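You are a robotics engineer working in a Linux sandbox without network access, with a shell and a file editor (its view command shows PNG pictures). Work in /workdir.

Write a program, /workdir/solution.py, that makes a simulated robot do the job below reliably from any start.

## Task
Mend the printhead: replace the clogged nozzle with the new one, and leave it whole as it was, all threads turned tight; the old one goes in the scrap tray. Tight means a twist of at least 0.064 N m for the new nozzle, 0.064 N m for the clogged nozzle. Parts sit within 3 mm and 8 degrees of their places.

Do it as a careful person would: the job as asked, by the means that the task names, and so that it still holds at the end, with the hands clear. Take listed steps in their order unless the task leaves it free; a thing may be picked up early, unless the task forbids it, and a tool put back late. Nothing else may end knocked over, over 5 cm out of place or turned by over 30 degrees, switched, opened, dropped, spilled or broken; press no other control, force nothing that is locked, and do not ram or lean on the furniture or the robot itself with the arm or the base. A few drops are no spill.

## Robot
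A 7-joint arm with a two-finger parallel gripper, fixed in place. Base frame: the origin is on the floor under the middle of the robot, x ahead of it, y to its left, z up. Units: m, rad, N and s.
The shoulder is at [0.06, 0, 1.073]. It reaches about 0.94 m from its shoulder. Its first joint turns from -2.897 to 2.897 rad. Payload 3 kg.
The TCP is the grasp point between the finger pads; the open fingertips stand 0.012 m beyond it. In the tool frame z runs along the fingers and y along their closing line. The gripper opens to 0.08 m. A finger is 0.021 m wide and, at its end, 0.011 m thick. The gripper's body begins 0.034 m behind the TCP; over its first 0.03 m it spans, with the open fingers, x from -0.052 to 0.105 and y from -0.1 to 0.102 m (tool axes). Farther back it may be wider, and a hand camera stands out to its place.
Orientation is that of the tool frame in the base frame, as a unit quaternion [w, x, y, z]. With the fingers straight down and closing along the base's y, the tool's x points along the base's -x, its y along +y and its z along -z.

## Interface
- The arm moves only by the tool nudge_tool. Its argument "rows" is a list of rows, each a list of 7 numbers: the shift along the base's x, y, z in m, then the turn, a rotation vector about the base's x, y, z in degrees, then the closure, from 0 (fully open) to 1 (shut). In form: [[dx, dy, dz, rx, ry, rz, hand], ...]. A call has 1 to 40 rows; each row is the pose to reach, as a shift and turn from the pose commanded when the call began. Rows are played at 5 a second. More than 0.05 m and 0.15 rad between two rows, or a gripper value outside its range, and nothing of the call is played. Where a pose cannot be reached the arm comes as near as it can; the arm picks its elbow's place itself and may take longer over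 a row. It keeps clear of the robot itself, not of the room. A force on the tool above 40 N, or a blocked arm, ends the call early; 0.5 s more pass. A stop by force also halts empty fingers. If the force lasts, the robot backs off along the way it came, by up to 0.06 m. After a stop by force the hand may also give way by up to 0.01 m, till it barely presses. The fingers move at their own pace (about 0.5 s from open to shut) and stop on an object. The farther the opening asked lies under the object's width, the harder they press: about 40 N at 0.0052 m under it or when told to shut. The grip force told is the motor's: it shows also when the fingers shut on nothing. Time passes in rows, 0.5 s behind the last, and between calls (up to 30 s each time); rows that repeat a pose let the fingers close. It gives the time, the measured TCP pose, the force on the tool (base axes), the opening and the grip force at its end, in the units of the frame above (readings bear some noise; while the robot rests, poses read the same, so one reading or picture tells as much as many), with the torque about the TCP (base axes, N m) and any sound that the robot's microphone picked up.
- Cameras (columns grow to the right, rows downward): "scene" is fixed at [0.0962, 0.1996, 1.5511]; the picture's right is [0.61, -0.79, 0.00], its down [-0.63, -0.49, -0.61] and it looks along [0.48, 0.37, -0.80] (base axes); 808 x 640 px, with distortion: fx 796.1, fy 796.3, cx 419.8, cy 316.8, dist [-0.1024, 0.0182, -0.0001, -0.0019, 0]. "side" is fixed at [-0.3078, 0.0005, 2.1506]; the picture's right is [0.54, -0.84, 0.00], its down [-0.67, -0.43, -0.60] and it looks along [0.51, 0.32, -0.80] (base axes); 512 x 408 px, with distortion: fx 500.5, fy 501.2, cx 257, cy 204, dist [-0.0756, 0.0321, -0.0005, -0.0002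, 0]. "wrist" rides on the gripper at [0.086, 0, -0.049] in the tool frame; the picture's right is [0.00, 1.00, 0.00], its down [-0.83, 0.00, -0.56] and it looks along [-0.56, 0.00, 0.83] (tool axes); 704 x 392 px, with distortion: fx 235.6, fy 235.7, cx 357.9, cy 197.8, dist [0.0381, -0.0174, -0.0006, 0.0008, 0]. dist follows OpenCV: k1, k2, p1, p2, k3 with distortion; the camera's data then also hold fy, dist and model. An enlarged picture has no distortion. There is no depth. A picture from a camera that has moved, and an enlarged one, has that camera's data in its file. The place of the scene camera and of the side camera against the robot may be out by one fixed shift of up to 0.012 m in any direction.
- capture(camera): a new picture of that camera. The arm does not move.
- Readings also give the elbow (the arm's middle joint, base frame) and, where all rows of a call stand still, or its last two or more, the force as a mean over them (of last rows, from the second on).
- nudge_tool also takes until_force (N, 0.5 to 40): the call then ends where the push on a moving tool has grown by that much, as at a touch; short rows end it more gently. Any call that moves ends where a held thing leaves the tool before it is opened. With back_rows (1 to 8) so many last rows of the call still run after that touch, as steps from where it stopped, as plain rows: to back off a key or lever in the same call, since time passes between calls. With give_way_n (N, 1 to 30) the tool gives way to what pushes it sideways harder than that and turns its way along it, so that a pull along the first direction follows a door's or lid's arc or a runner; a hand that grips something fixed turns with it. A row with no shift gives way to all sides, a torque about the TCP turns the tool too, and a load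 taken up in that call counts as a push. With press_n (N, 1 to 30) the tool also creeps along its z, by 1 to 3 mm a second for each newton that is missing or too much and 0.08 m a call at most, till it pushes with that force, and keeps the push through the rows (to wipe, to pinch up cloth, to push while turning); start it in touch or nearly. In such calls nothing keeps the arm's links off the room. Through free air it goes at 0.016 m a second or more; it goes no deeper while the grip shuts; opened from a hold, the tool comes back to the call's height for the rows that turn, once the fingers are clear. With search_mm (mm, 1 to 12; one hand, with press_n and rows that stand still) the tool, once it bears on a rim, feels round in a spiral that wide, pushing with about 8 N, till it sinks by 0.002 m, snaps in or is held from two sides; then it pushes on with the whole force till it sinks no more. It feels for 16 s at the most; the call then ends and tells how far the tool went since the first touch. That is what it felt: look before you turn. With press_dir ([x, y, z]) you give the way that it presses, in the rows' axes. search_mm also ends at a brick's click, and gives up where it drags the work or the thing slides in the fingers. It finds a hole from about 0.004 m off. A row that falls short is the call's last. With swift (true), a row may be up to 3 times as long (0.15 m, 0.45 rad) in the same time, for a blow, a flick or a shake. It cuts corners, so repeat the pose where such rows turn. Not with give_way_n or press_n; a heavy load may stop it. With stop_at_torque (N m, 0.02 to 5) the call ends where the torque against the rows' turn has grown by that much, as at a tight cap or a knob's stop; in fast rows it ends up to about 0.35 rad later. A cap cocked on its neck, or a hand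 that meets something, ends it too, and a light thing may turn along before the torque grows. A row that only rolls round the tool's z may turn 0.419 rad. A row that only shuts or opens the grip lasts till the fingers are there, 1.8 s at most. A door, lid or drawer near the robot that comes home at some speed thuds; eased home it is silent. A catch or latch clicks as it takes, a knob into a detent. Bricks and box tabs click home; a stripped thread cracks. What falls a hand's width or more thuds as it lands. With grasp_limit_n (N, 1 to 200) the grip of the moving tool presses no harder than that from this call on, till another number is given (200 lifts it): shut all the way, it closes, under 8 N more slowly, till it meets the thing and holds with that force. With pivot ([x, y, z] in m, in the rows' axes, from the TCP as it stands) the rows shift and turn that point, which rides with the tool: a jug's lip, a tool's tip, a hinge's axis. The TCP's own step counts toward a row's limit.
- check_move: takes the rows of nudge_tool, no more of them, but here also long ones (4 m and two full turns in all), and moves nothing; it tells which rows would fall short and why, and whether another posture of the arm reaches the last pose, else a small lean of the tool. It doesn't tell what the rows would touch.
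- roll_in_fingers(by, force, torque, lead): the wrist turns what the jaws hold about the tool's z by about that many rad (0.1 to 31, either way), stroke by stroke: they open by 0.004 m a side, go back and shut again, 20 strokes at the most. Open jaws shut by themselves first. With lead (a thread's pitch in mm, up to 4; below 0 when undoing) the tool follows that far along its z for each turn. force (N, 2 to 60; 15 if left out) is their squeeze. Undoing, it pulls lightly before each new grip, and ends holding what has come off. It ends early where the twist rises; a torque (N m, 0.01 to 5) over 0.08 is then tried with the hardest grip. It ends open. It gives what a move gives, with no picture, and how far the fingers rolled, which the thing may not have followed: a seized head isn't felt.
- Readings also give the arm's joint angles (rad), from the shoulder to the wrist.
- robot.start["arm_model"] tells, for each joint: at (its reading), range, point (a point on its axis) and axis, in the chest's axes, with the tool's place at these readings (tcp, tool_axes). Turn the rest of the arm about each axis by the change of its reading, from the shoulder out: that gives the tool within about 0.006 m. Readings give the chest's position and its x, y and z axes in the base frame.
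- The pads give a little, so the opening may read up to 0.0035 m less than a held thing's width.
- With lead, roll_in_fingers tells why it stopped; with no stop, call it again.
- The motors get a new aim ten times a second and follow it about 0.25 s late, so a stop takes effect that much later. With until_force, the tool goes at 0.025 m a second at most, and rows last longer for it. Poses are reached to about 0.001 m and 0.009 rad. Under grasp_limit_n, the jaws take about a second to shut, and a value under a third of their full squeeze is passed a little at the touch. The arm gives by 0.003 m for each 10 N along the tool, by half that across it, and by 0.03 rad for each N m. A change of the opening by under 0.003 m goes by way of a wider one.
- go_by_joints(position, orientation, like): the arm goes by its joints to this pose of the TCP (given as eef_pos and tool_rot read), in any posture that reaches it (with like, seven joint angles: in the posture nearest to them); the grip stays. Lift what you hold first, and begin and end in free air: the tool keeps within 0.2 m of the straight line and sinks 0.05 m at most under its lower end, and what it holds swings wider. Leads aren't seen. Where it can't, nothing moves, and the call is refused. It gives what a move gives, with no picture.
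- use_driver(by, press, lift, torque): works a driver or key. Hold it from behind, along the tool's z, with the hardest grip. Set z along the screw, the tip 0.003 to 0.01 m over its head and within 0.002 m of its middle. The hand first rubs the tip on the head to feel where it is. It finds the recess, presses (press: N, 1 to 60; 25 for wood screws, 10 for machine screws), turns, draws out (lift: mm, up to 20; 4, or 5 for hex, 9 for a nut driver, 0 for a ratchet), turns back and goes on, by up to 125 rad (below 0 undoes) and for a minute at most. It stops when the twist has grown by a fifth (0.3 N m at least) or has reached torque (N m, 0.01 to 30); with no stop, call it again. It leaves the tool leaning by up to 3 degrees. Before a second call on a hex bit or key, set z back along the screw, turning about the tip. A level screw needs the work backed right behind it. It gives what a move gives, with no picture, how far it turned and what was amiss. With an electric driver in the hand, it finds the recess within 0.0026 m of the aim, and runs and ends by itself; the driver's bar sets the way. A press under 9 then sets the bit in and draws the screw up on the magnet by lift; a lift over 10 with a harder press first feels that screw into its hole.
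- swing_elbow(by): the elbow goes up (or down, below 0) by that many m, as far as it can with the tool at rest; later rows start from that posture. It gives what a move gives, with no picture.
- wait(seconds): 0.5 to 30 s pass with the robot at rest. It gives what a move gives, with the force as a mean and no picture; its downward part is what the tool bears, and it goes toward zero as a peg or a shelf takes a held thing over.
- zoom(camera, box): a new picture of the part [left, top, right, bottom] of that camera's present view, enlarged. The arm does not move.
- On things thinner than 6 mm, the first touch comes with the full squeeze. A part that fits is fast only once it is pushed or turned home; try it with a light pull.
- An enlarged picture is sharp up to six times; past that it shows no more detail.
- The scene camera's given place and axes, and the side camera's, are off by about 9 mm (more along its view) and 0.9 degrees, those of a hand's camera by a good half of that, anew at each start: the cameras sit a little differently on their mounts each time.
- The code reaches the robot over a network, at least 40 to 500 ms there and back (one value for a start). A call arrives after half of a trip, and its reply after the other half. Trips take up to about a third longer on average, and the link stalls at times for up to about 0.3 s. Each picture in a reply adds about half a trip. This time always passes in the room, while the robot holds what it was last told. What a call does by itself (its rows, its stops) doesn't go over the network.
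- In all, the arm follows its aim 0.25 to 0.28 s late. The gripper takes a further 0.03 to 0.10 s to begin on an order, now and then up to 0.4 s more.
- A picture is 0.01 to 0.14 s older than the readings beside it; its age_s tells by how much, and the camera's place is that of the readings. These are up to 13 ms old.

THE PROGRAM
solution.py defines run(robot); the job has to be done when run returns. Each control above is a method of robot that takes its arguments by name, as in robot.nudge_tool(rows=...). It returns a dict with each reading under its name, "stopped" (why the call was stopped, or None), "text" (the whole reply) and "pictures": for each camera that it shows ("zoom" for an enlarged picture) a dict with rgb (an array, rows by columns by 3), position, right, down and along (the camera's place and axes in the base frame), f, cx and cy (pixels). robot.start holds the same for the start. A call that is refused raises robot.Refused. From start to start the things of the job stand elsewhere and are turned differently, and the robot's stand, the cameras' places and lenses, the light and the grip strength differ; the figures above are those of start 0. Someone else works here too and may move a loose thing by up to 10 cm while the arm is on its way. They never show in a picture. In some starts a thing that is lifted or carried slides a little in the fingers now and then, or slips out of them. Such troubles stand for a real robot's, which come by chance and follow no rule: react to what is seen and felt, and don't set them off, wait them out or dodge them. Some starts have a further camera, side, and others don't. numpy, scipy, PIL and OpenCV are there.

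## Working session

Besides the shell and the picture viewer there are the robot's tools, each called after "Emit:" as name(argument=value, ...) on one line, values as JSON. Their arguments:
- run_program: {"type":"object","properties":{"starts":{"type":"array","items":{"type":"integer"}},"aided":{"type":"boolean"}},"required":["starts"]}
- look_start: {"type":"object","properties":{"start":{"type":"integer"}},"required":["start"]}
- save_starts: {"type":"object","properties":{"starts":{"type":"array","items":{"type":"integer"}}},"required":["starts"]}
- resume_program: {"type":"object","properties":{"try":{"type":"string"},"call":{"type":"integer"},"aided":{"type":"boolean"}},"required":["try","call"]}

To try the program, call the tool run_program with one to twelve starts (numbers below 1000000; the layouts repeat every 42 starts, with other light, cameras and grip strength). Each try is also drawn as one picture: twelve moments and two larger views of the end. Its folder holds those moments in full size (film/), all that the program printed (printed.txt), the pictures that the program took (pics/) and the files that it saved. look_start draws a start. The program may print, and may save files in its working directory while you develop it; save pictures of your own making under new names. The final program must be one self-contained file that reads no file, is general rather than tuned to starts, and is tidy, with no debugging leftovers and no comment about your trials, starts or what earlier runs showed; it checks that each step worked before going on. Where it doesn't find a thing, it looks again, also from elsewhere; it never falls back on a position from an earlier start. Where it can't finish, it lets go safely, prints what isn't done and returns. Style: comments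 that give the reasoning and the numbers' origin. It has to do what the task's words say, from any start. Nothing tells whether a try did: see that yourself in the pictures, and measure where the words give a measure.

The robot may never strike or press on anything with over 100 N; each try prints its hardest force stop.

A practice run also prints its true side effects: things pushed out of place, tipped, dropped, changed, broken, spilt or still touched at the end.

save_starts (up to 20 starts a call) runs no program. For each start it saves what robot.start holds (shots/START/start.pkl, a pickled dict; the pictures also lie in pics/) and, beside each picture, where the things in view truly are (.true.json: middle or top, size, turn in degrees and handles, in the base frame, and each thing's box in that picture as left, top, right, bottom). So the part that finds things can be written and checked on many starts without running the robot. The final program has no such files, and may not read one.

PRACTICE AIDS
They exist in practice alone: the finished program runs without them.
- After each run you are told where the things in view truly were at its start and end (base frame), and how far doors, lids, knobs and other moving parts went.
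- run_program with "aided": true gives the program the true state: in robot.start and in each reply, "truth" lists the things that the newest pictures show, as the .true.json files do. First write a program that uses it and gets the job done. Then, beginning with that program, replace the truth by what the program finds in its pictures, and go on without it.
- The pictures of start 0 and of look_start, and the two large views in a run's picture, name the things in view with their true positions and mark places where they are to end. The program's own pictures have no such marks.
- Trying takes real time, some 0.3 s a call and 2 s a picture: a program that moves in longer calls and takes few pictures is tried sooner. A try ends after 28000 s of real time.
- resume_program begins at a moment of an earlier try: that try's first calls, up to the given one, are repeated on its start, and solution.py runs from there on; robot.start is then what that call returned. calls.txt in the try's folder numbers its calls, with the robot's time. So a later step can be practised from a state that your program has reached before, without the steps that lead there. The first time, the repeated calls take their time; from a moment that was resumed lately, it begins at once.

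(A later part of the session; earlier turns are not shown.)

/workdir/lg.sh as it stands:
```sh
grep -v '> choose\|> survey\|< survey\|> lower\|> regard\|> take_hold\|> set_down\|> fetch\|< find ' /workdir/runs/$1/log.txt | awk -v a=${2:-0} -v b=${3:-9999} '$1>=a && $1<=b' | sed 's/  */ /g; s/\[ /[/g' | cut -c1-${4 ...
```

```bash
cd /workdir; sh lg.sh 021_start15 21 300 200 | grep '~\|grasp P\|roll_\|swing\|!\|fit .* 1 P\|press\|locate P' | cut -c1-200 | sed 's/world P([^)]*)//'; grep -h 'roll_\|swing' runs/021_start14/log.txt | sed 's/{.*}//; s/  */ /g' | cut -c1-220
```

```text
 32 72 grasp P([-0.7 -0. -0.2] ax[-0.002 0.004 -1. ]) tilt -0.1  ([0.803, 0.124, 0.818], 'tilt', 0, 'yaw', -45.0)
 33 76 ~ heater cover [0.803, 0.124, 0.818] -> [0.804, 0.125, 0.872] tilt 0
 34 76 fit cover 1 P([806.4 124.9 870.5] ax[0.078 0.011 0.997]) 0.39
 34 76 grasp P([-3. -0. 1.1] ax[-0.081 0.004 -0.997]) tilt -4.7  ([0.804, 0.125, 0.872], 'tilt', 0, 'yaw', -45.0)
 36 82 ~ heater cover [0.804, 0.125, 0.872] -> [0.812, -0.015, 0.816] tilt 5
 37 82 fit cover 1 P([813.5 -16.6 815. ] ax[0.014 -0.007 1. ]) 0.44
 37 82 grasp P([-3. -0. 1.1] ax[-0.081 0.004 -0.997]) tilt -4.7  ([0.812, -0.015, 0.816], 'tilt', 5, 'yaw', -95.0)
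 38 87 ~ heater cover [0.812, -0.015, 0.816] -> [0.814, -0.015, 0.761] tilt 4
 50 171 . roll_ {'by': -18.84955592153876, 'force': 25, 'lead': -1.0} -> [0.8034, 0.1246, 0.8362] F [-0.3, 0.1, -1.1] op 0.0245 -16.232 6 | [-0.208, 1.028, 0.569, 1.229, -0.574, 1.035, -3.414]
 51 188 . roll_ {'by': -18.84955592153876, 'force': 25, 'lead': -1.0} -> [0.8029, 0.1243, 0.8412] F [0.1, -0.5, -1.0] op 0.0146 -3.142 2 | it has come off its thread and is still held [-0.215, 1.018, 
 52 189 grasp P([-0.1 -0. 8.8] ax[0.004 0.012 -1. ]) tilt 0.2  ([0.803, 0.124, 0.821], 'tilt', 0, 'yaw', -45.0)
 55 194 ~ clogged nozzle [0.803, 0.124, 0.821] -> [0.803, 0.124, 0.852] tilt 1
 55 194 fit clogged nozzle 1 P([801.4 124.8 857.5] ax[0.111 -0.029 0.993]) 0.44
 55 194 grasp P([-1.6 0. 8. ] ax[0.117 0.012 -0.993]) tilt 6.7  ([0.803, 0.124, 0.852], 'tilt', 1, 'yaw', -63.0)
 57 205 ~ clogged nozzle [0.803, 0.124, 0.852] -> [0.777, 0.25, 0.818] tilt 21
 58 205 fit clogged nozzle 1 P([777.7 249.5 822.9] ax[-0.363 0.054 0.93 ]) 0.52
 58 205 grasp P([-1.6 0. 8. ] ax[0.117 0.012 -0.993]) tilt 6.7  ([0.777, 0.25, 0.818], 'tilt', 21, 'yaw', 121.0)
 60 210 ~ clogged nozzle [0.777, 0.25, 0.818] -> [0.776, 0.248, 0.764] tilt 21
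 61 212 ~ clogged nozzle [0.776, 0.248, 0.764] -> [0.755, 0.254, 0.752] tilt 90
 78 247 < locate P([749. 255. 752.9] ax[-0.99 0.141 0.014])
 95 282 < locate P([880.1 36.9 766.8] ax[0. 0. 1.])
102 297 fit new nozzle 1 P([880.2 37.3 766.8] ax[0. 0. 1.]) 0.9
108 309 grasp P([0.1 0. 4.7] ax[0.342 0.001 -0.94 ]) tilt 20.0  ([0.881, 0.037, 0.761], 'tilt', 1, 'yaw', 147.0)
109 311 ~ new nozzle [0.881, 0.037, 0.761] -> [0.881, 0.037, 0.811] tilt 1
110 311 fit new nozzle 1 P([881. 36.3 818.5] ax[0.089 -0.154 0.984]) 0.47
110 311 grasp P([0.7 0. 4. ] ax[0.502 0.001 -0.865]) tilt 30.1  ([0.881, 0.037, 0.811], 'tilt', 1, 'yaw', 147.0)
112 315 ~ new nozzle [0.881, 0.037, 0.811] -> [0.803, 0.123, 0.863] tilt 10
113 315 fit new nozzle 1 P([802.5 123.9 870. ] ax[0. -0.02 1. ]) 0.44
113 315 grasp P([0.7 0. 4. ] ax[0.502 0.001 -0.865]) tilt 30.1  ([0.803, 0.123, 0.863], 'tilt', 10, 'yaw', 117.0)
114 317 ~ new nozzle [0.803, 0.123, 0.863] -> [0.803, 0.125, 0.842] tilt 10
117 328 ~ new nozzle [0.803, 0.124, 0.843] -> [0.803, 0.124, 0.825] tilt 3
117 328 . nudge {'press_n': 4, 'press_dir': [0, 0, -1], 'search_mm': 5} -> [0.8028, 0.1272, 0.8355] F [0.2, -0.3, 1.5] op 0.0144 | stopped in row 3: it sank and bears again, or is held from t 
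124 342 < locate P([803.5 124.2 829.9] ax[0.004 -0.004 1. ])
135 408 . roll_ {'by': 12.566370614359172, 'force': 25, 'lead': 1.0, 'torque': 0.12} -> [0.803, 0.1245, 0.8357] F [0.1, 0.3, 0.6] op 0.0232 12.566 6 | [0.192, 0.937, -0.038, 1.237, 0.044, 0.97, -0.002
136 444 . roll_ {'by': 12.566370614359172, 'force': 25, 'lead': 1.0, 'torque': 0.12} -> [0.8032, 0.1245, 0.8354] F [-0.4, -0.1, -0.3] op 0.0232 5.986 5 | the twist at the wrist rose to the torque aske
137 455 . roll_ {'by': 12.566370614359172, 'force': 25, 'lead': 1.0, 'torque': 0.12} -> [0.8028, 0.124, 0.8352] F [-0.3, -0.5, -0.5] op 0.0247 0.035 2 | the twist at the wrist rose to the torque asked
154 490 < locate P([815.6 -15.8 760.1] ax[0. -0. 1.])
161 500 fit cover 1 P([815.8 -16.1 760.1] ax[0. -0. 1.]) 0.87
166 510 grasp P([-0.4 -0. -0.2] ax[0.004 -0. -1. ]) tilt 0.3  ([0.816, -0.015, 0.76], 'tilt', 0, 'yaw', -95.0)
167 512 ~ heater cover [0.816, -0.015, 0.76] -> [0.816, -0.015, 0.81] tilt 0
168 512 fit cover 1 P([817.1 -16.5 809.7] ax[0.058 -0.082 0.995]) 0.5
168 512 grasp P([-1.3 -0. 0.6] ax[-0.096 -0. -0.995]) tilt -5.5  ([0.816, -0.015, 0.81], 'tilt', 0, 'yaw', -95.0)
170 517 ~ heater cover [0.816, -0.015, 0.81] -> [0.803, 0.126, 0.886] tilt 6
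171 517 fit cover 1 P([804.5 125.6 885.6] ax[-0.019 0.003 1. ]) 0.5
171 517 grasp P([-1.3 -0. 0.6] ax[-0.096 -0. -0.995]) tilt -5.5  ([0.803, 0.126, 0.886], 'tilt', 6, 'yaw', -45.0)
172 519 ~ heater cover [0.803, 0.126, 0.886] -> [0.8, 0.124, 0.865] tilt 6
175 530 ~ heater cover [0.801, 0.125, 0.864] -> [0.803, 0.125, 0.818] tilt 1
175 530 . nudge {'press_n': 12, 'press_dir': [0, 0, -1], 'search_mm': 5} -> [0.8036, 0.1244, 0.8182] F [2.3, 0.3, -0.5] op 0.0335 snap | stopped in row 3: it sank and bears again, or is held from t 
182 542 < locate P([803.3 124.4 818.4] ax[-0.01 0.006 1. ])
 48 147 . roll_ -> [0.2803, 0.5053, 0.8373] F [-0.7, -0.2, -0.3] op 0.0246 -16.581 6 | [0.126, 0.752, 1.033, 2.147, -0.949, 0.808, -3.4]
 49 164 . roll_ -> [0.2802, 0.5058, 0.843] F [0.3, 0.6, -0.3] op 0.0146 -3.142 2 | it has come off its thread and is still held [0.115, 0.747, 1.049, 2.145, -0.942, 0.822, -3.407]
 53 171 . swing -> [0.2794, 0.5058, 0.8641] F [-0.4, -0.1, -0.5] op 0.0146 | row 1 [0.724, 0.37, 0.429, 2.208, -0.269, 0.618, -2.562]
132 347 . roll_ -> [0.2806, 0.5056, 0.8338] F [0.7, 0.7, -0.2] op 0.0245 12.566 6 | [1.229, 0.403, -0.065, 2.213, 0.033, 0.527, -0.007]
133 384 . roll_ -> [0.2799, 0.5065, 0.8325] F [-0.5, -0.2, -0.3] op 0.0245 6.283 5 | the twist at the wrist rose to the torque asked for [1.105, 0.408, 0.056, 2.208, -0.066, 0.532, -0.677]
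134 396 . roll_ -> [0.2799, 0.5064, 0.8325] F [-0.4, -0.5, -0.5] op 0.0236 0.035 2 | the twist at the wrist rose to the torque asked for [1.101, 0.408, 0.058, 2.206, -0.065, 0.536, -0.634]
```

```bash
cd /workdir && ls && ls dev runs && wc -l dev/p*.py && cat dev/p1_arm.py
```

```text
__pycache__
c.png
c2.png
crop.py
dev
dev_old
lg.sh
m0.png
m12.png
m18.png
m24.png
m6.png
mk.sh
pics
runs
shots
solution.py
start0
tab.py
dev:
all.py
base.py
cal.pkl
debug.py
ed.py
fv.py
ld.py
lint.py
mont.py
mv.py
p1_arm.py
p2_vision.py
p2b_find.py
p3_map.py
p4_hand.py
p5_job.py
t_cal.py
t_cal2.py
t_check.py
t_dark.py
t_end.py
t_guess.py
t_id.py
t_mount.py
t_ov.py
t_room.py
t_shape.py
t_sight.py
t_st.py

runs:
003_start0
004_start0
005_start0
006_start0
007_start0
008_start0
009_start0
010_start0
011_start0
012_start0
012_start10
012_start14
012_start15
012_start16
012_start17
012_start2
012_start23
012_start25
012_start3
012_start5
012_start6
013_start14
014_start0
015_start0
016_start0
016_start1
017_start0
017_start1
018_start1
018_start10
018_start2
018_start3
018_start5
018_start6
019_start14
019_start15
019_start16
019_start19
019_start25
020_start14
021_start14
021_start15
  230 dev/p1_arm.py
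  250 dev/p2_vision.py
   46 dev/p2b_find.py
  216 dev/p3_map.py
  374 dev/p4_hand.py
  339 dev/p5_job.py
 1455 total
"""Replaces a printhead's clogged nozzle: cover off, old nozzle into the tray, new nozzle in, cover on.

Everything is measured with the hand's camera, which is first calibrated on the bolted printhead. Each step
is a loop that looks, acts and looks again, so a thing that was moved or has slipped is simply sought anew.
Units are m, rad and N. The parts' sizes were measured on the parts; no place in the room is assumed.
"""
from itertools import combinations

import cv2
import numpy as np
from scipy import ndimage
from scipy.optimize import least_squares
from scipy.spatial import cKDTree
from scipy.spatial.transform import Rotation

X, Y, UP = np.eye(3)

# The arm, from the task's text and robot.start["arm_model"]: the wrist's centre lies 0.207 m behind the
# TCP and 0.088 m beside the tool's axis, and comes no farther from the shoulder than 0.719 m.
SHOULDER = np.array([0.06, 0.0, 1.073])
WRIST_BACK, WRIST_ASIDE, STRETCH = 0.207, 0.088, 0.719
ROLLS = (-1.8, 3.35)  # the last joint's range, less 0.3 rad at each end
FULL_OPENING = 0.08
FINGERTIP = 0.012


class Setback(Exception):
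    """A move didn't end as planned; its step looks again and starts over."""


class NoRoom(Setback):
    """The map leaves the hand no room at a place. It may be out of date there."""

    def __init__(self, place):
        super().__init__("the hand has no room there")
        self.place = place


class GiveUp(Exception):
    """A step can't be finished; the text says why."""


# ---------------------------------------------------------------------------------------------- geometry

def unit(v):
    return np.asarray(v, float) / np.linalg.norm(v)


def flat(angle):
    return np.array([np.cos(angle), np.sin(angle), 0.0])


def apart(p, q):
    """The distance as seen from above."""
    return np.linalg.norm((np.asarray(p) - q)[..., :2], axis=-1)


def angle_between(a, b):
    return np.arctan2(np.linalg.norm(np.cross(a, b)), a @ b)


def bearing(p):
    """The direction in which the shoulder sees a point."""
    return np.arctan2(p[1] - SHOULDER[1], p[0] - SHOULDER[0])


def wrap(angle):
    return (angle + np.pi) % (2 * np.pi) - np.pi


def across(axis):
    """Two unit vectors at right angles to the axis and to each other."""
    u = unit(np.cross(axis, X if abs(axis[0]) < 0.8 else Y))
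    return u, np.cross(axis, u)


def turn_between(a, b):
    """The smallest rotation that takes the direction a to the direction b."""
    axis = np.cross(a, b)
    return Rotation.from_rotvec(angle_between(a, b) * (unit(axis) if np.linalg.norm(axis) > 1e-9 else across(a)[0]))


def tool_down(yaw, pitch=0.0):
    """Fingers down with the camera on the side `yaw`, then tipped about the closing line (above 0: camera up)."""
    x = flat(yaw)
    return Rotation.from_matrix(np.column_stack([x, np.cross(-UP, x), -UP])) * Rotation.from_rotvec(pitch * Y)


def roll_and_lean(p, rot):
    """Splits a tool pose into its roll and its lean. The roll is 0 with the camera on the robot's side. It is
    about minus the last joint's angle, so it is wrapped about the middle of that joint's range."""
    lean = turn_between(-UP, rot.apply(UP))
    x = (lean.inv() * rot).apply(X)
    middle = np.mean(ROLLS)
    return wrap(np.arctan2(x[1], x[0]) - bearing(p) - np.pi - middle) + middle, lean.as_rotvec()


def tool_rolled(p, roll, lean=0.0):
    """The reverse, with the wrist leaning toward the robot."""
    return Rotation.from_rotvec(lean * flat(bearing(p) - np.pi / 2)) * tool_down(bearing(p) + np.pi + roll)


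def spare_reach(p, rot):
    """How far the arm is from full stretch in this pose."""
    z = rot.apply(UP)
    d = p - WRIST_BACK * z - SHOULDER
    along = d @ z
    return STRETCH - np.hypot(along, np.linalg.norm(d - along * z) - WRIST_ASIDE)


def within_reach(p, rot):
    """The pose, drawn toward the robot as far as is needed."""
    return p - flat(bearing(p)) * 1.15 * max(0.0, 0.003 - spare_reach(p, rot)), rot


def line(start, end, step=0.03):
    """Poses along a straight line; the roll goes the way that keeps the last joint inside its range."""
    (roll0, lean0), (roll1, lean1) = roll_and_lean(*start), roll_and_lean(*end)
    yaw = bearing(start[0]) + np.pi + roll0
    swing = wrap(bearing(end[0]) - bearing(start[0])) + roll1 - roll0
    turn = abs(swing) + np.linalg.norm(lean1 - lean0)
    count = int(np.ceil(max(np.linalg.norm(end[0] - start[0]) / step, turn / 0.13, 1)))  # a row may turn 0.15 rad
    return [(start[0] + t * (end[0] - start[0]),
             Rotation.from_rotvec(lean0 + t * (lean1 - lean0)) * tool_down(yaw + t * swing))
            for t in np.arange(1, count + 1) / count]


class Pose:
    """Where a round thing is. Its axis points to its closed end or tip."""

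    def __init__(self, p, rot=None):
        self.p, self.rot = np.array(p, float), Rotation.identity() if rot is None else rot
        self.axis = self.rot.apply(UP)

    def place(self, points):
        return self.p + self.rot.apply(points)

    def seen_from(self, p, rot):
        return Pose(rot.inv().apply(self.p - p), rot.inv() * self.rot)

    def carried_by(self, p, rot):
        return Pose(p + rot.apply(self.p), rot * self.rot)


# --------------------------------------------------------------------------------------------------- arm

class Arm:
    """Moves to poses in the base frame. Rows are counted from the measured pose, so each move also makes up
    for what the one before fell short by."""

    def __init__(self, robot):
        self.robot = robot
        self.closure = 0.0
        self.take(robot.start)

    def take(self, reply):
        self.p = np.array(reply["eef_pos"], float)
        w, x, y, z = reply["tool_rot"]
        self.rot = Rotation.from_quat([x, y, z, w])
        self.opening, self.joints = reply["opening"], reply["joint angles"]
        self.stopped = reply.get("stopped") or reply.get("out of reach, approached as far as the arm can")
        return reply

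    @property
    def pose(self):
        return self.p, self.rot

    def rows(self, poses, origin):
        rows, before = [], np.zeros(3)
        for p, rot in poses:
            turn = (rot * origin[1].inv()).as_rotvec(degrees=True)
            if turn @ before < -90 ** 2:  # past a half turn, a rotation vector flips
                turn -= 360 * unit(turn)
            rows.append([*map(float, p - origin[0]), *map(float, turn), self.closure])
            before = turn
        return rows

    def can_reach(self, p, rot):
        """Asks about the last part of the way too: a steep lean can run a wrist joint into its end."""
        above = within_reach(p + 0.05 * UP, rot)
        poses = line(self.pose, above)[::-3][::-1] + [(p, rot)]
        return not self.robot.check_move(rows=self.rows(poses, self.pose)).get("would fall short")

    def play(self, poses, **options):
        """Plays poses as rows; tells whether all of them were played."""
        origin = self.pose
        while poses:
            part, poses = poses[:40], poses[40:]
            self.take(self.robot.nudge_tool(rows=self.rows(part, origin), **options))
            if self.stopped:
                return False
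            origin = part[-1]
        return True

    def move(self, p, rot=None, step=0.03, **options):
        return self.play(line(self.pose, (p, self.rot if rot is None else rot), step), **options)

    def stay(self, rows, **options):
        return self.play([self.pose] * rows, **options)

    def settle(self, p, rot):
        """Long moves end 1 or 2 mm off, short ones within 0.4 mm."""
        for _ in range(3):
            if np.linalg.norm(self.p - p) < 0.0004 and (self.rot * rot.inv()).magnitude() < 0.007:
                break
            if not self.move(p, rot):
                break

    def open_to(self, width):
        self.closure = float(np.clip(1 - width / FULL_OPENING, 0, 1))
        self.stay(2)

    def grip(self, force):
        self.closure = 1.0
        self.stay(3, grasp_limit_n=force)

    def roll(self, **how):
        reply = self.take(self.robot.roll_in_fingers(**how))
        self.closure = float(np.clip(1 - self.opening / FULL_OPENING, 0, 1))
        return reply

    def unwind(self):
        """The wrist's strokes can leave the last joint at its end and the elbow out to one side."""
        roll = wrap(roll_and_lean(*self.pose)[0] + self.joints[6]) - self.joints[6]
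        back = np.clip(roll, ROLLS[0] + 0.6, ROLLS[1] - 0.6) - roll
        steps = int(np.ceil(abs(back) / 0.13))
        if not ROLLS[0] < roll < ROLLS[1]:
            self.play([(self.p, Rotation.from_rotvec(back * (k + 1) / steps * UP) * self.rot) for k in range(steps)])
        if abs(self.joints[2]) > 0.5:  # the third joint reads 0 with the elbow on top
            self.take(self.robot.swing_elbow(by=0.4))
```

```bash
cd /workdir && cat dev/p2_vision.py dev/p2b_find.py
```

```text
# ---------------------------------------------------------------------------------------------- pictures

class Lens:
    """What is learnt about one camera during the run: its colour cast and how it sits on its mount."""

    def __init__(self):
        self.gain = self.grey = None
        self.shift = np.zeros(6)  # in the camera's own axes: 3 in m, then a rotation vector

    def balance(self, rgb):
        """Table and walls are grey and fill most of a wide picture, so its median colour is the cast."""
        pixels = rgb[::4, ::4].reshape(-1, 3).astype(float)
        grey = np.median(pixels[pixels.min(axis=1) >= min(45, np.median(pixels.min(axis=1)))], axis=0) + 1
        self.grey = grey.mean()
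        self.gain = (self.grey / grey).astype(np.float32)


class View:
    """One picture, freed of distortion and colour cast."""

    def __init__(self, picture, lens, fingers=None):
        self.lens, self.fingers = lens, fingers
        self.f, self.centre = float(picture["f"]), np.array([picture["cx"], picture["cy"]], float)
        self.given_p = np.array(picture["position"], float)
        self.given_rot = Rotation.from_matrix(np.column_stack([picture[k] for k in ("right", "down", "along")]))
        rgb = np.ascontiguousarray(picture["rgb"], np.uint8)
        if lens.gain is None:
            lens.balance(rgb)
        if picture.get("dist") is not None:
            lens_matrix = np.array([[self.f, 0, self.centre[0]], [0, picture["fy"], self.centre[1]], [0, 0, 1]])
            ideal = lens_matrix.copy()
            ideal[1, 1] = self.f
            rgb = cv2.undistort(rgb, lens_matrix, np.array(picture["dist"], float), None, ideal)
        self.rgb = cv2.GaussianBlur(rgb.astype(np.float32), (0, 0), 0.6) * lens.gain
        self.size = np.array(rgb.shape[1::-1])
        self.masks = {}

    def pose(self):
        shift = self.lens.shift
        return (self.given_p + self.given_rot.apply(shift[:3]),
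                (self.given_rot * Rotation.from_rotvec(shift[3:])).as_matrix())

    def project(self, points):
        p, axes = self.pose()
        local = (np.asarray(points) - p) @ axes
        return self.centre + self.f * local[..., :2] / np.maximum(local[..., 2:], 1e-3)

    def depth(self, point):
        p, axes = self.pose()
        return (point - p) @ axes[:, 2]

    def rays(self, pixels):
        xy = (np.asarray(pixels, float) - self.centre) / self.f
        return np.concatenate([xy, np.ones_like(xy[..., :1])], axis=-1) @ self.pose()[1].T

    def at_height(self, pixels, z):
        p, rays = self.pose()[0], self.rays(pixels)
        return p + rays * ((z - p[2]) / np.minimum(rays[..., 2:], -1e-3))

    def within(self, pixels, margin=0):
        return np.all((pixels >= margin) & (pixels <= self.size - 1 - margin), axis=-1)

    def mask(self, colour):
        if colour not in self.masks:
            r, g, b = np.moveaxis(self.rgb, 2, 0)
            self.masks[colour] = COLOURS[colour](r, g, b, self.lens.grey).astype(np.uint8)
        return self.masks[colour]

    def hand_mask(self):
        """Where the fingers stand in the picture, with a margin for the camera's error."""
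        if "hand" not in self.masks:
            mask = np.zeros(self.size[::-1], np.uint8)
            if self.fingers is not None:
                for part in self.fingers:
                    cv2.fillConvexPoly(mask, cv2.convexHull(np.int32(self.project(part).clip(-9000, 9000))), 1)
            self.masks["hand"] = mask
        return self.masks["hand"]

    def shows(self, points):
        """Which points lie in the picture and not behind the fingers."""
        pixels = self.project(points)
        columns, rows = np.moveaxis(np.clip(pixels, 0, self.size - 1).astype(int), -1, 0)
        return self.within(pixels, 4) & (self.hand_mask()[rows, columns] == 0)

    def blobs(self, colour, least=6):
        """The middle, the area and the pixels of each patch of a colour."""
        mask = cv2.morphologyEx(self.mask(colour), cv2.MORPH_CLOSE, np.ones((3, 3), np.uint8))
        count, labels, stats, middles = cv2.connectedComponentsWithStats(mask)
        return [(middles[i], stats[i, 4], np.argwhere(labels == i)[:, ::-1])
                for i in range(1, count) if stats[i, 4] >= least]


# Ratios of the channels hold in light and shade alike; the small offsets keep grain in the dark out.
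COLOURS = {
    "blue": lambda r, g, b, grey: (b > 1.7 * r + 6) & (b > 1.25 * g + 4),
    "brass": lambda r, g, b, grey: (r > 1.4 * b + 8) & (g > 1.25 * b + 4) & (g > 0.52 * r) & (g < 1.05 * r),
    "brown": lambda r, g, b, grey: (r < 0.42 * grey) & (r > 1.25 * b - 2) & (r < 2.2 * g + 12),
    "red": lambda r, g, b, grey: (r > 2.1 * g + 12) & (r > 2.1 * b + 12),
    "reddish": lambda r, g, b, grey: (r > 1.25 * g + 5) & (r > 1.25 * b + 5),  # red under a sheen
}


def sample(image, pixels):
    pixels = np.asarray(pixels, np.float32)
    return cv2.remap(image, pixels[..., 0], pixels[..., 1], cv2.INTER_LINEAR, borderMode=cv2.BORDER_REPLICATE)


# ------------------------------------------------------------------------------------------ round things

def rings(part, count=60):
    angles = np.linspace(0, 2 * np.pi, count, endpoint=False)
    return np.array([[r * np.cos(a), r * np.sin(a), h] for h, r in part for a in angles])


class Shape:
    """A thing turned about an axis. Its convex parts are lists of (height along the axis, radius); `plain` parts
    lack its colour. It is gripped with `force` N, with the TCP `hold` m up its axis."""

    def __init__(self, name, colour, parts, plain, hold, force):
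        self.name, self.colour, self.hold, self.force = name, colour, hold, force
        self.points = [rings(part) for part in parts]
        self.body = np.vstack([rings(np.linspace(part[0], part[-1], 6), 16) for part in parts + plain])
        self.radius = max(r for part in parts for _, r in part)
        self.top = self.body[:, 2].max()
        self.extent = np.linalg.norm(np.vstack(self.points), axis=1).max()
        # The height of the coloured patch's middle, seen from the side.
        areas = [(part[-1][0] - part[0][0]) * (part[0][1] + part[-1][1]) for part in parts]
        self.middle = np.average([(part[0][0] + part[-1][0]) / 2 for part in parts], weights=areas)


# A nozzle's heights count from the middle of its ribbed head, the cover's from its own middle.
HEAD = [(-0.006, 0.0077), (0.006, 0.0077)]
TIP = [(0.006, 0.0041), (0.009, 0.0037), (0.0148, 0.0005)]
STEM = [(-0.026, 0.0025), (-0.006, 0.0025)]
# Held 5 mm above the head's middle, a nozzle set on its thread leaves 2 mm between fingertips and heater.
NEW = Shape("new nozzle", "brass", [HEAD, TIP], [STEM], hold=0.005, force=25)
OLD = Shape("clogged nozzle", "brown", [HEAD, TIP, STEM], [], hold=0.005, force=25)
# The cover comes off at about 4 N, so 20 N hold it without crushing it; held at its middle, it has room to slide.
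COVER = Shape("cover", "blue", [[(-0.0196, 0.0170), (0.0193, 0.0163)]], [], hold=0.0, force=20)


def hulls(shape, pose, view):
    result = []
    for points in shape.points:
        world = pose.place(points)
        pixels = view.project(world).astype(np.float32)
        order = cv2.convexHull(pixels, returnPoints=False).ravel()
        result.append((points[order], pixels[order]))
    return result


def overlap(shape, pose, view):
    """How well the thing's silhouette and its colour around it agree (1 is best), where the fingers hide neither."""
    drawn, near = np.zeros((2, *view.size[::-1]), np.uint8)
    for _, pixels in hulls(shape, pose, view):
        cv2.fillConvexPoly(drawn, np.int32(pixels.clip(-9000, 9000) * 8), 1, shift=3)
    radius = 1.15 * shape.extent * view.f / max(view.depth(pose.p), 0.02)
    cv2.circle(near, [int(n) for n in view.project(pose.p).clip(-9000, 9000)], int(radius), 1, -1)
    shown, patch = 1 - view.hand_mask(), view.mask(shape.colour) & near
    return np.count_nonzero(drawn & patch & shown) / max(1, np.count_nonzero((drawn | patch) & shown))


def outline(shape, pose, view, count=90):
    """Points of the thing (in its own axes) that lie on its silhouette, and the outward normals in the picture."""
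    parts, found = hulls(shape, pose, view), []
    for i, (points, pixels) in enumerate(parts):
        edges = np.roll(pixels, -1, axis=0) - pixels
        lengths = np.linalg.norm(edges, axis=1) + 1e-9
        ends = np.cumsum(lengths)
        way = (np.arange(count) + 0.5) / count * ends[-1]
        k = np.searchsorted(ends, way)
        t = (1 - (ends[k] - way) / lengths[k])[:, None]
        spots = pixels[k] + t * edges[k]
        normals = edges[k, ::-1] * [1, -1] / lengths[k, None]
        normals *= np.sign(((spots - pixels.mean(axis=0)) * normals).sum(axis=1, keepdims=True))
        keep = [all(cv2.pointPolygonTest(other, tuple(map(float, s)), True) < -1
                    for j, (_, other) in enumerate(parts) if j != i) for s in spots]
        found.append(np.hstack([points[k] + t * (np.roll(points, -1, axis=0)[k] - points[k]), normals])[keep])
    found = np.vstack(found)
    return found[:, :3], found[:, 3:]


def edge_matches(shape, pose, view, reach):
    """Looks across the outline, `reach` m each way, for the place where the thing's colour ends."""
    points, normals = outline(shape, pose, view)
    pixels = view.project(pose.place(points))
    scale = view.f / view.depth(pose.p)
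    half = int(np.clip(reach * scale, 4, 150)) + 3
    steps = np.arange(-half, half + 1)
    lines = pixels[:, None] + steps[None, :, None] * normals[:, None]
    inside = sample(view.mask(shape.colour).astype(np.float32), lines)
    ends = (inside[:, 1:-4] > 0.5) & (inside[:, 2:-3] > 0.5) & (inside[:, 3:-2] <= 0.5) & (inside[:, 5:] <= 0.5)
    k = np.where(ends, np.abs(steps[2:-3]), 999).argmin(axis=1)
    good = ends[np.arange(len(k)), k]
    # The mask's border depends on the threshold; the steepest change of colour beside it doesn't.
    fine = steps[2:-3][k][:, None] + np.arange(-3, 4.01, 0.5)
    colours = sample(view.rgb, pixels[:, None] + fine[..., None] * normals[:, None])
    slope = np.linalg.norm(colours[:, 2:] - colours[:, :-2], axis=2)
    weight = np.maximum(slope - 0.5 * slope.max(axis=1, keepdims=True), 0) + 1e-9
    targets = pixels + normals * ((weight * fine[:, 1:-1]).sum(axis=1) / weight.sum(axis=1))[:, None]
    good &= view.within(targets, 3) & (sample(view.hand_mask(), targets[None])[0] == 0)
    return points[good], normals[good], targets[good], scale, len(points)


def fit(shape, pose, views, basis, reach=0.006, lens=None):
    """Fits a pose to the silhouettes in several views. `basis` lists the free motions as (shift, turn, spread):
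    the spread is how far off the first guess may be. With a lens, its place on the hand is fitted too.
    Gives the pose and the share of the outline that was found within 0.4 mm or a pixel."""
    shifts, turns, spread = (np.array([b[i] for b in basis], float) for i in range(3))
    if lens is not None:
        spread = np.concatenate([spread, [0.005] * 3, [0.008] * 3])  # the errors that the task's text names
    first_shift = lens.shift.copy() if lens is not None else None
    x, n, share = np.zeros(len(spread)), len(basis), 0.0

    def posed(x):
        x = x * spread
        if lens is not None:
            lens.shift = first_shift + x[n:]
        return Pose(pose.p + x[:n] @ shifts, Rotation.from_rotvec(x[:n] @ turns) * pose.rot)

    for narrowing in (1, 0.7, 0.4, 0.2, 0.1, 0.1):
        matches = [edge_matches(shape, posed(x), v, reach * narrowing) for v in views]
        if sum(len(m[0]) for m in matches) < 15:
            return posed(x), 0.0

        def misses(x):
            now = posed(x)
            return np.concatenate([((v.project(now.place(points)) - targets) * normals).sum(axis=1) / scale
                                   for v, (points, normals, targets, scale, _) in zip(views, matches) if len(points)])

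        noise = max(0.3 * reach * narrowing, 0.00025)

        def cost(x):
            r = misses(x) / noise
            return np.concatenate([np.sign(r) * np.sqrt(np.log1p(r * r)), x])

        x = least_squares(cost, x, diff_step=None, max_nfev=12).x
        limit = np.concatenate([np.full(len(m[0]), max(0.0004, 1 / m[3])) for m in matches])
        share = (np.abs(misses(x)) < limit).sum() / sum(m[4] for m in matches)
    return posed(x), share


def shifts_along(axes, spread):
    return [(a, np.zeros(3), spread) for a in axes]


def turns_about(axes, spread):
    return [(np.zeros(3), a, spread) for a in axes]


def cover_guesses(views):
    """Places that an upright cover would have to stand at to give each blue patch its size, the likeliest first.
    The cards show covers too, but their outlines fit worse and they don't agree between the cameras."""
    found = []
    for view in views:
        eye, axes = view.pose()
        for middle, area, _ in view.blobs("blue", 25):
            ray = unit(view.rays(middle))
            seen = 4 * COVER.radius * COVER.top * np.hypot(*ray[:2]) + np.pi * COVER.radius ** 2 * abs(ray[2])
            pose = Pose(eye + ray * view.f * np.sqrt(seen / area / (ray @ axes[:, 2]) ** 3))
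            if np.linalg.norm(pose.p - SHOULDER) < 1.15 and pose.p[2] < SHOULDER[2]:
                found.append((overlap(COVER, pose, view), pose.p))
    score = [fit + 0.05 * sum(np.linalg.norm(p - q) < 0.07 for _, q in found) for fit, p in found]
    return [found[i][1] for i in np.argsort(score)[::-1] if found[i][0] > 0.5]


def sightings(shape, views):
    """Points at which patches of the thing's colour and about its size meet, with the number of views that agree."""
    rays = []
    for i, view in enumerate(views):
        eye, axes = view.pose()
        for middle, area, _ in view.blobs(shape.colour):
            ray = unit(view.rays(middle))
            rays.append((i, eye, ray, area * (ray @ axes[:, 2]) ** 3 / view.f ** 2))
    met = []
    for k, (i, eye, ray, size) in enumerate(rays):
        for j, other_eye, other_ray, other_size in rays[:k]:
            if i == j or ray @ other_ray > 0.998:
                continue
            far = np.linalg.lstsq(np.column_stack([ray, -other_ray]), other_eye - eye, rcond=None)[0]
            a, b = eye + far[0] * ray, other_eye + far[1] * other_ray
            # A thing half hidden shows less than its end face; aslant, it shows about twice that.
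            shares = np.array([size, other_size]) * far ** 2 / (np.pi * shape.radius ** 2)
            if far.min() > 0.04 and np.linalg.norm(a - b) < 0.003 + 0.3 * shape.radius \
                    and 0.2 < shares.min() and shares.max() < 3:
                met.append(((a + b) / 2, {i, j}))
    result = []
    while met:
        near = [[np.linalg.norm(p - q) < 0.012 for q, _ in met] for p, _ in met]
        group = max(near, key=sum)
        members = [m for m, inside in zip(met, group) if inside]
        result.append((np.median([p for p, _ in members], axis=0), len(set().union(*(v for _, v in members)))))
        met = [m for m, inside in zip(met, group) if not inside]
    return result
```

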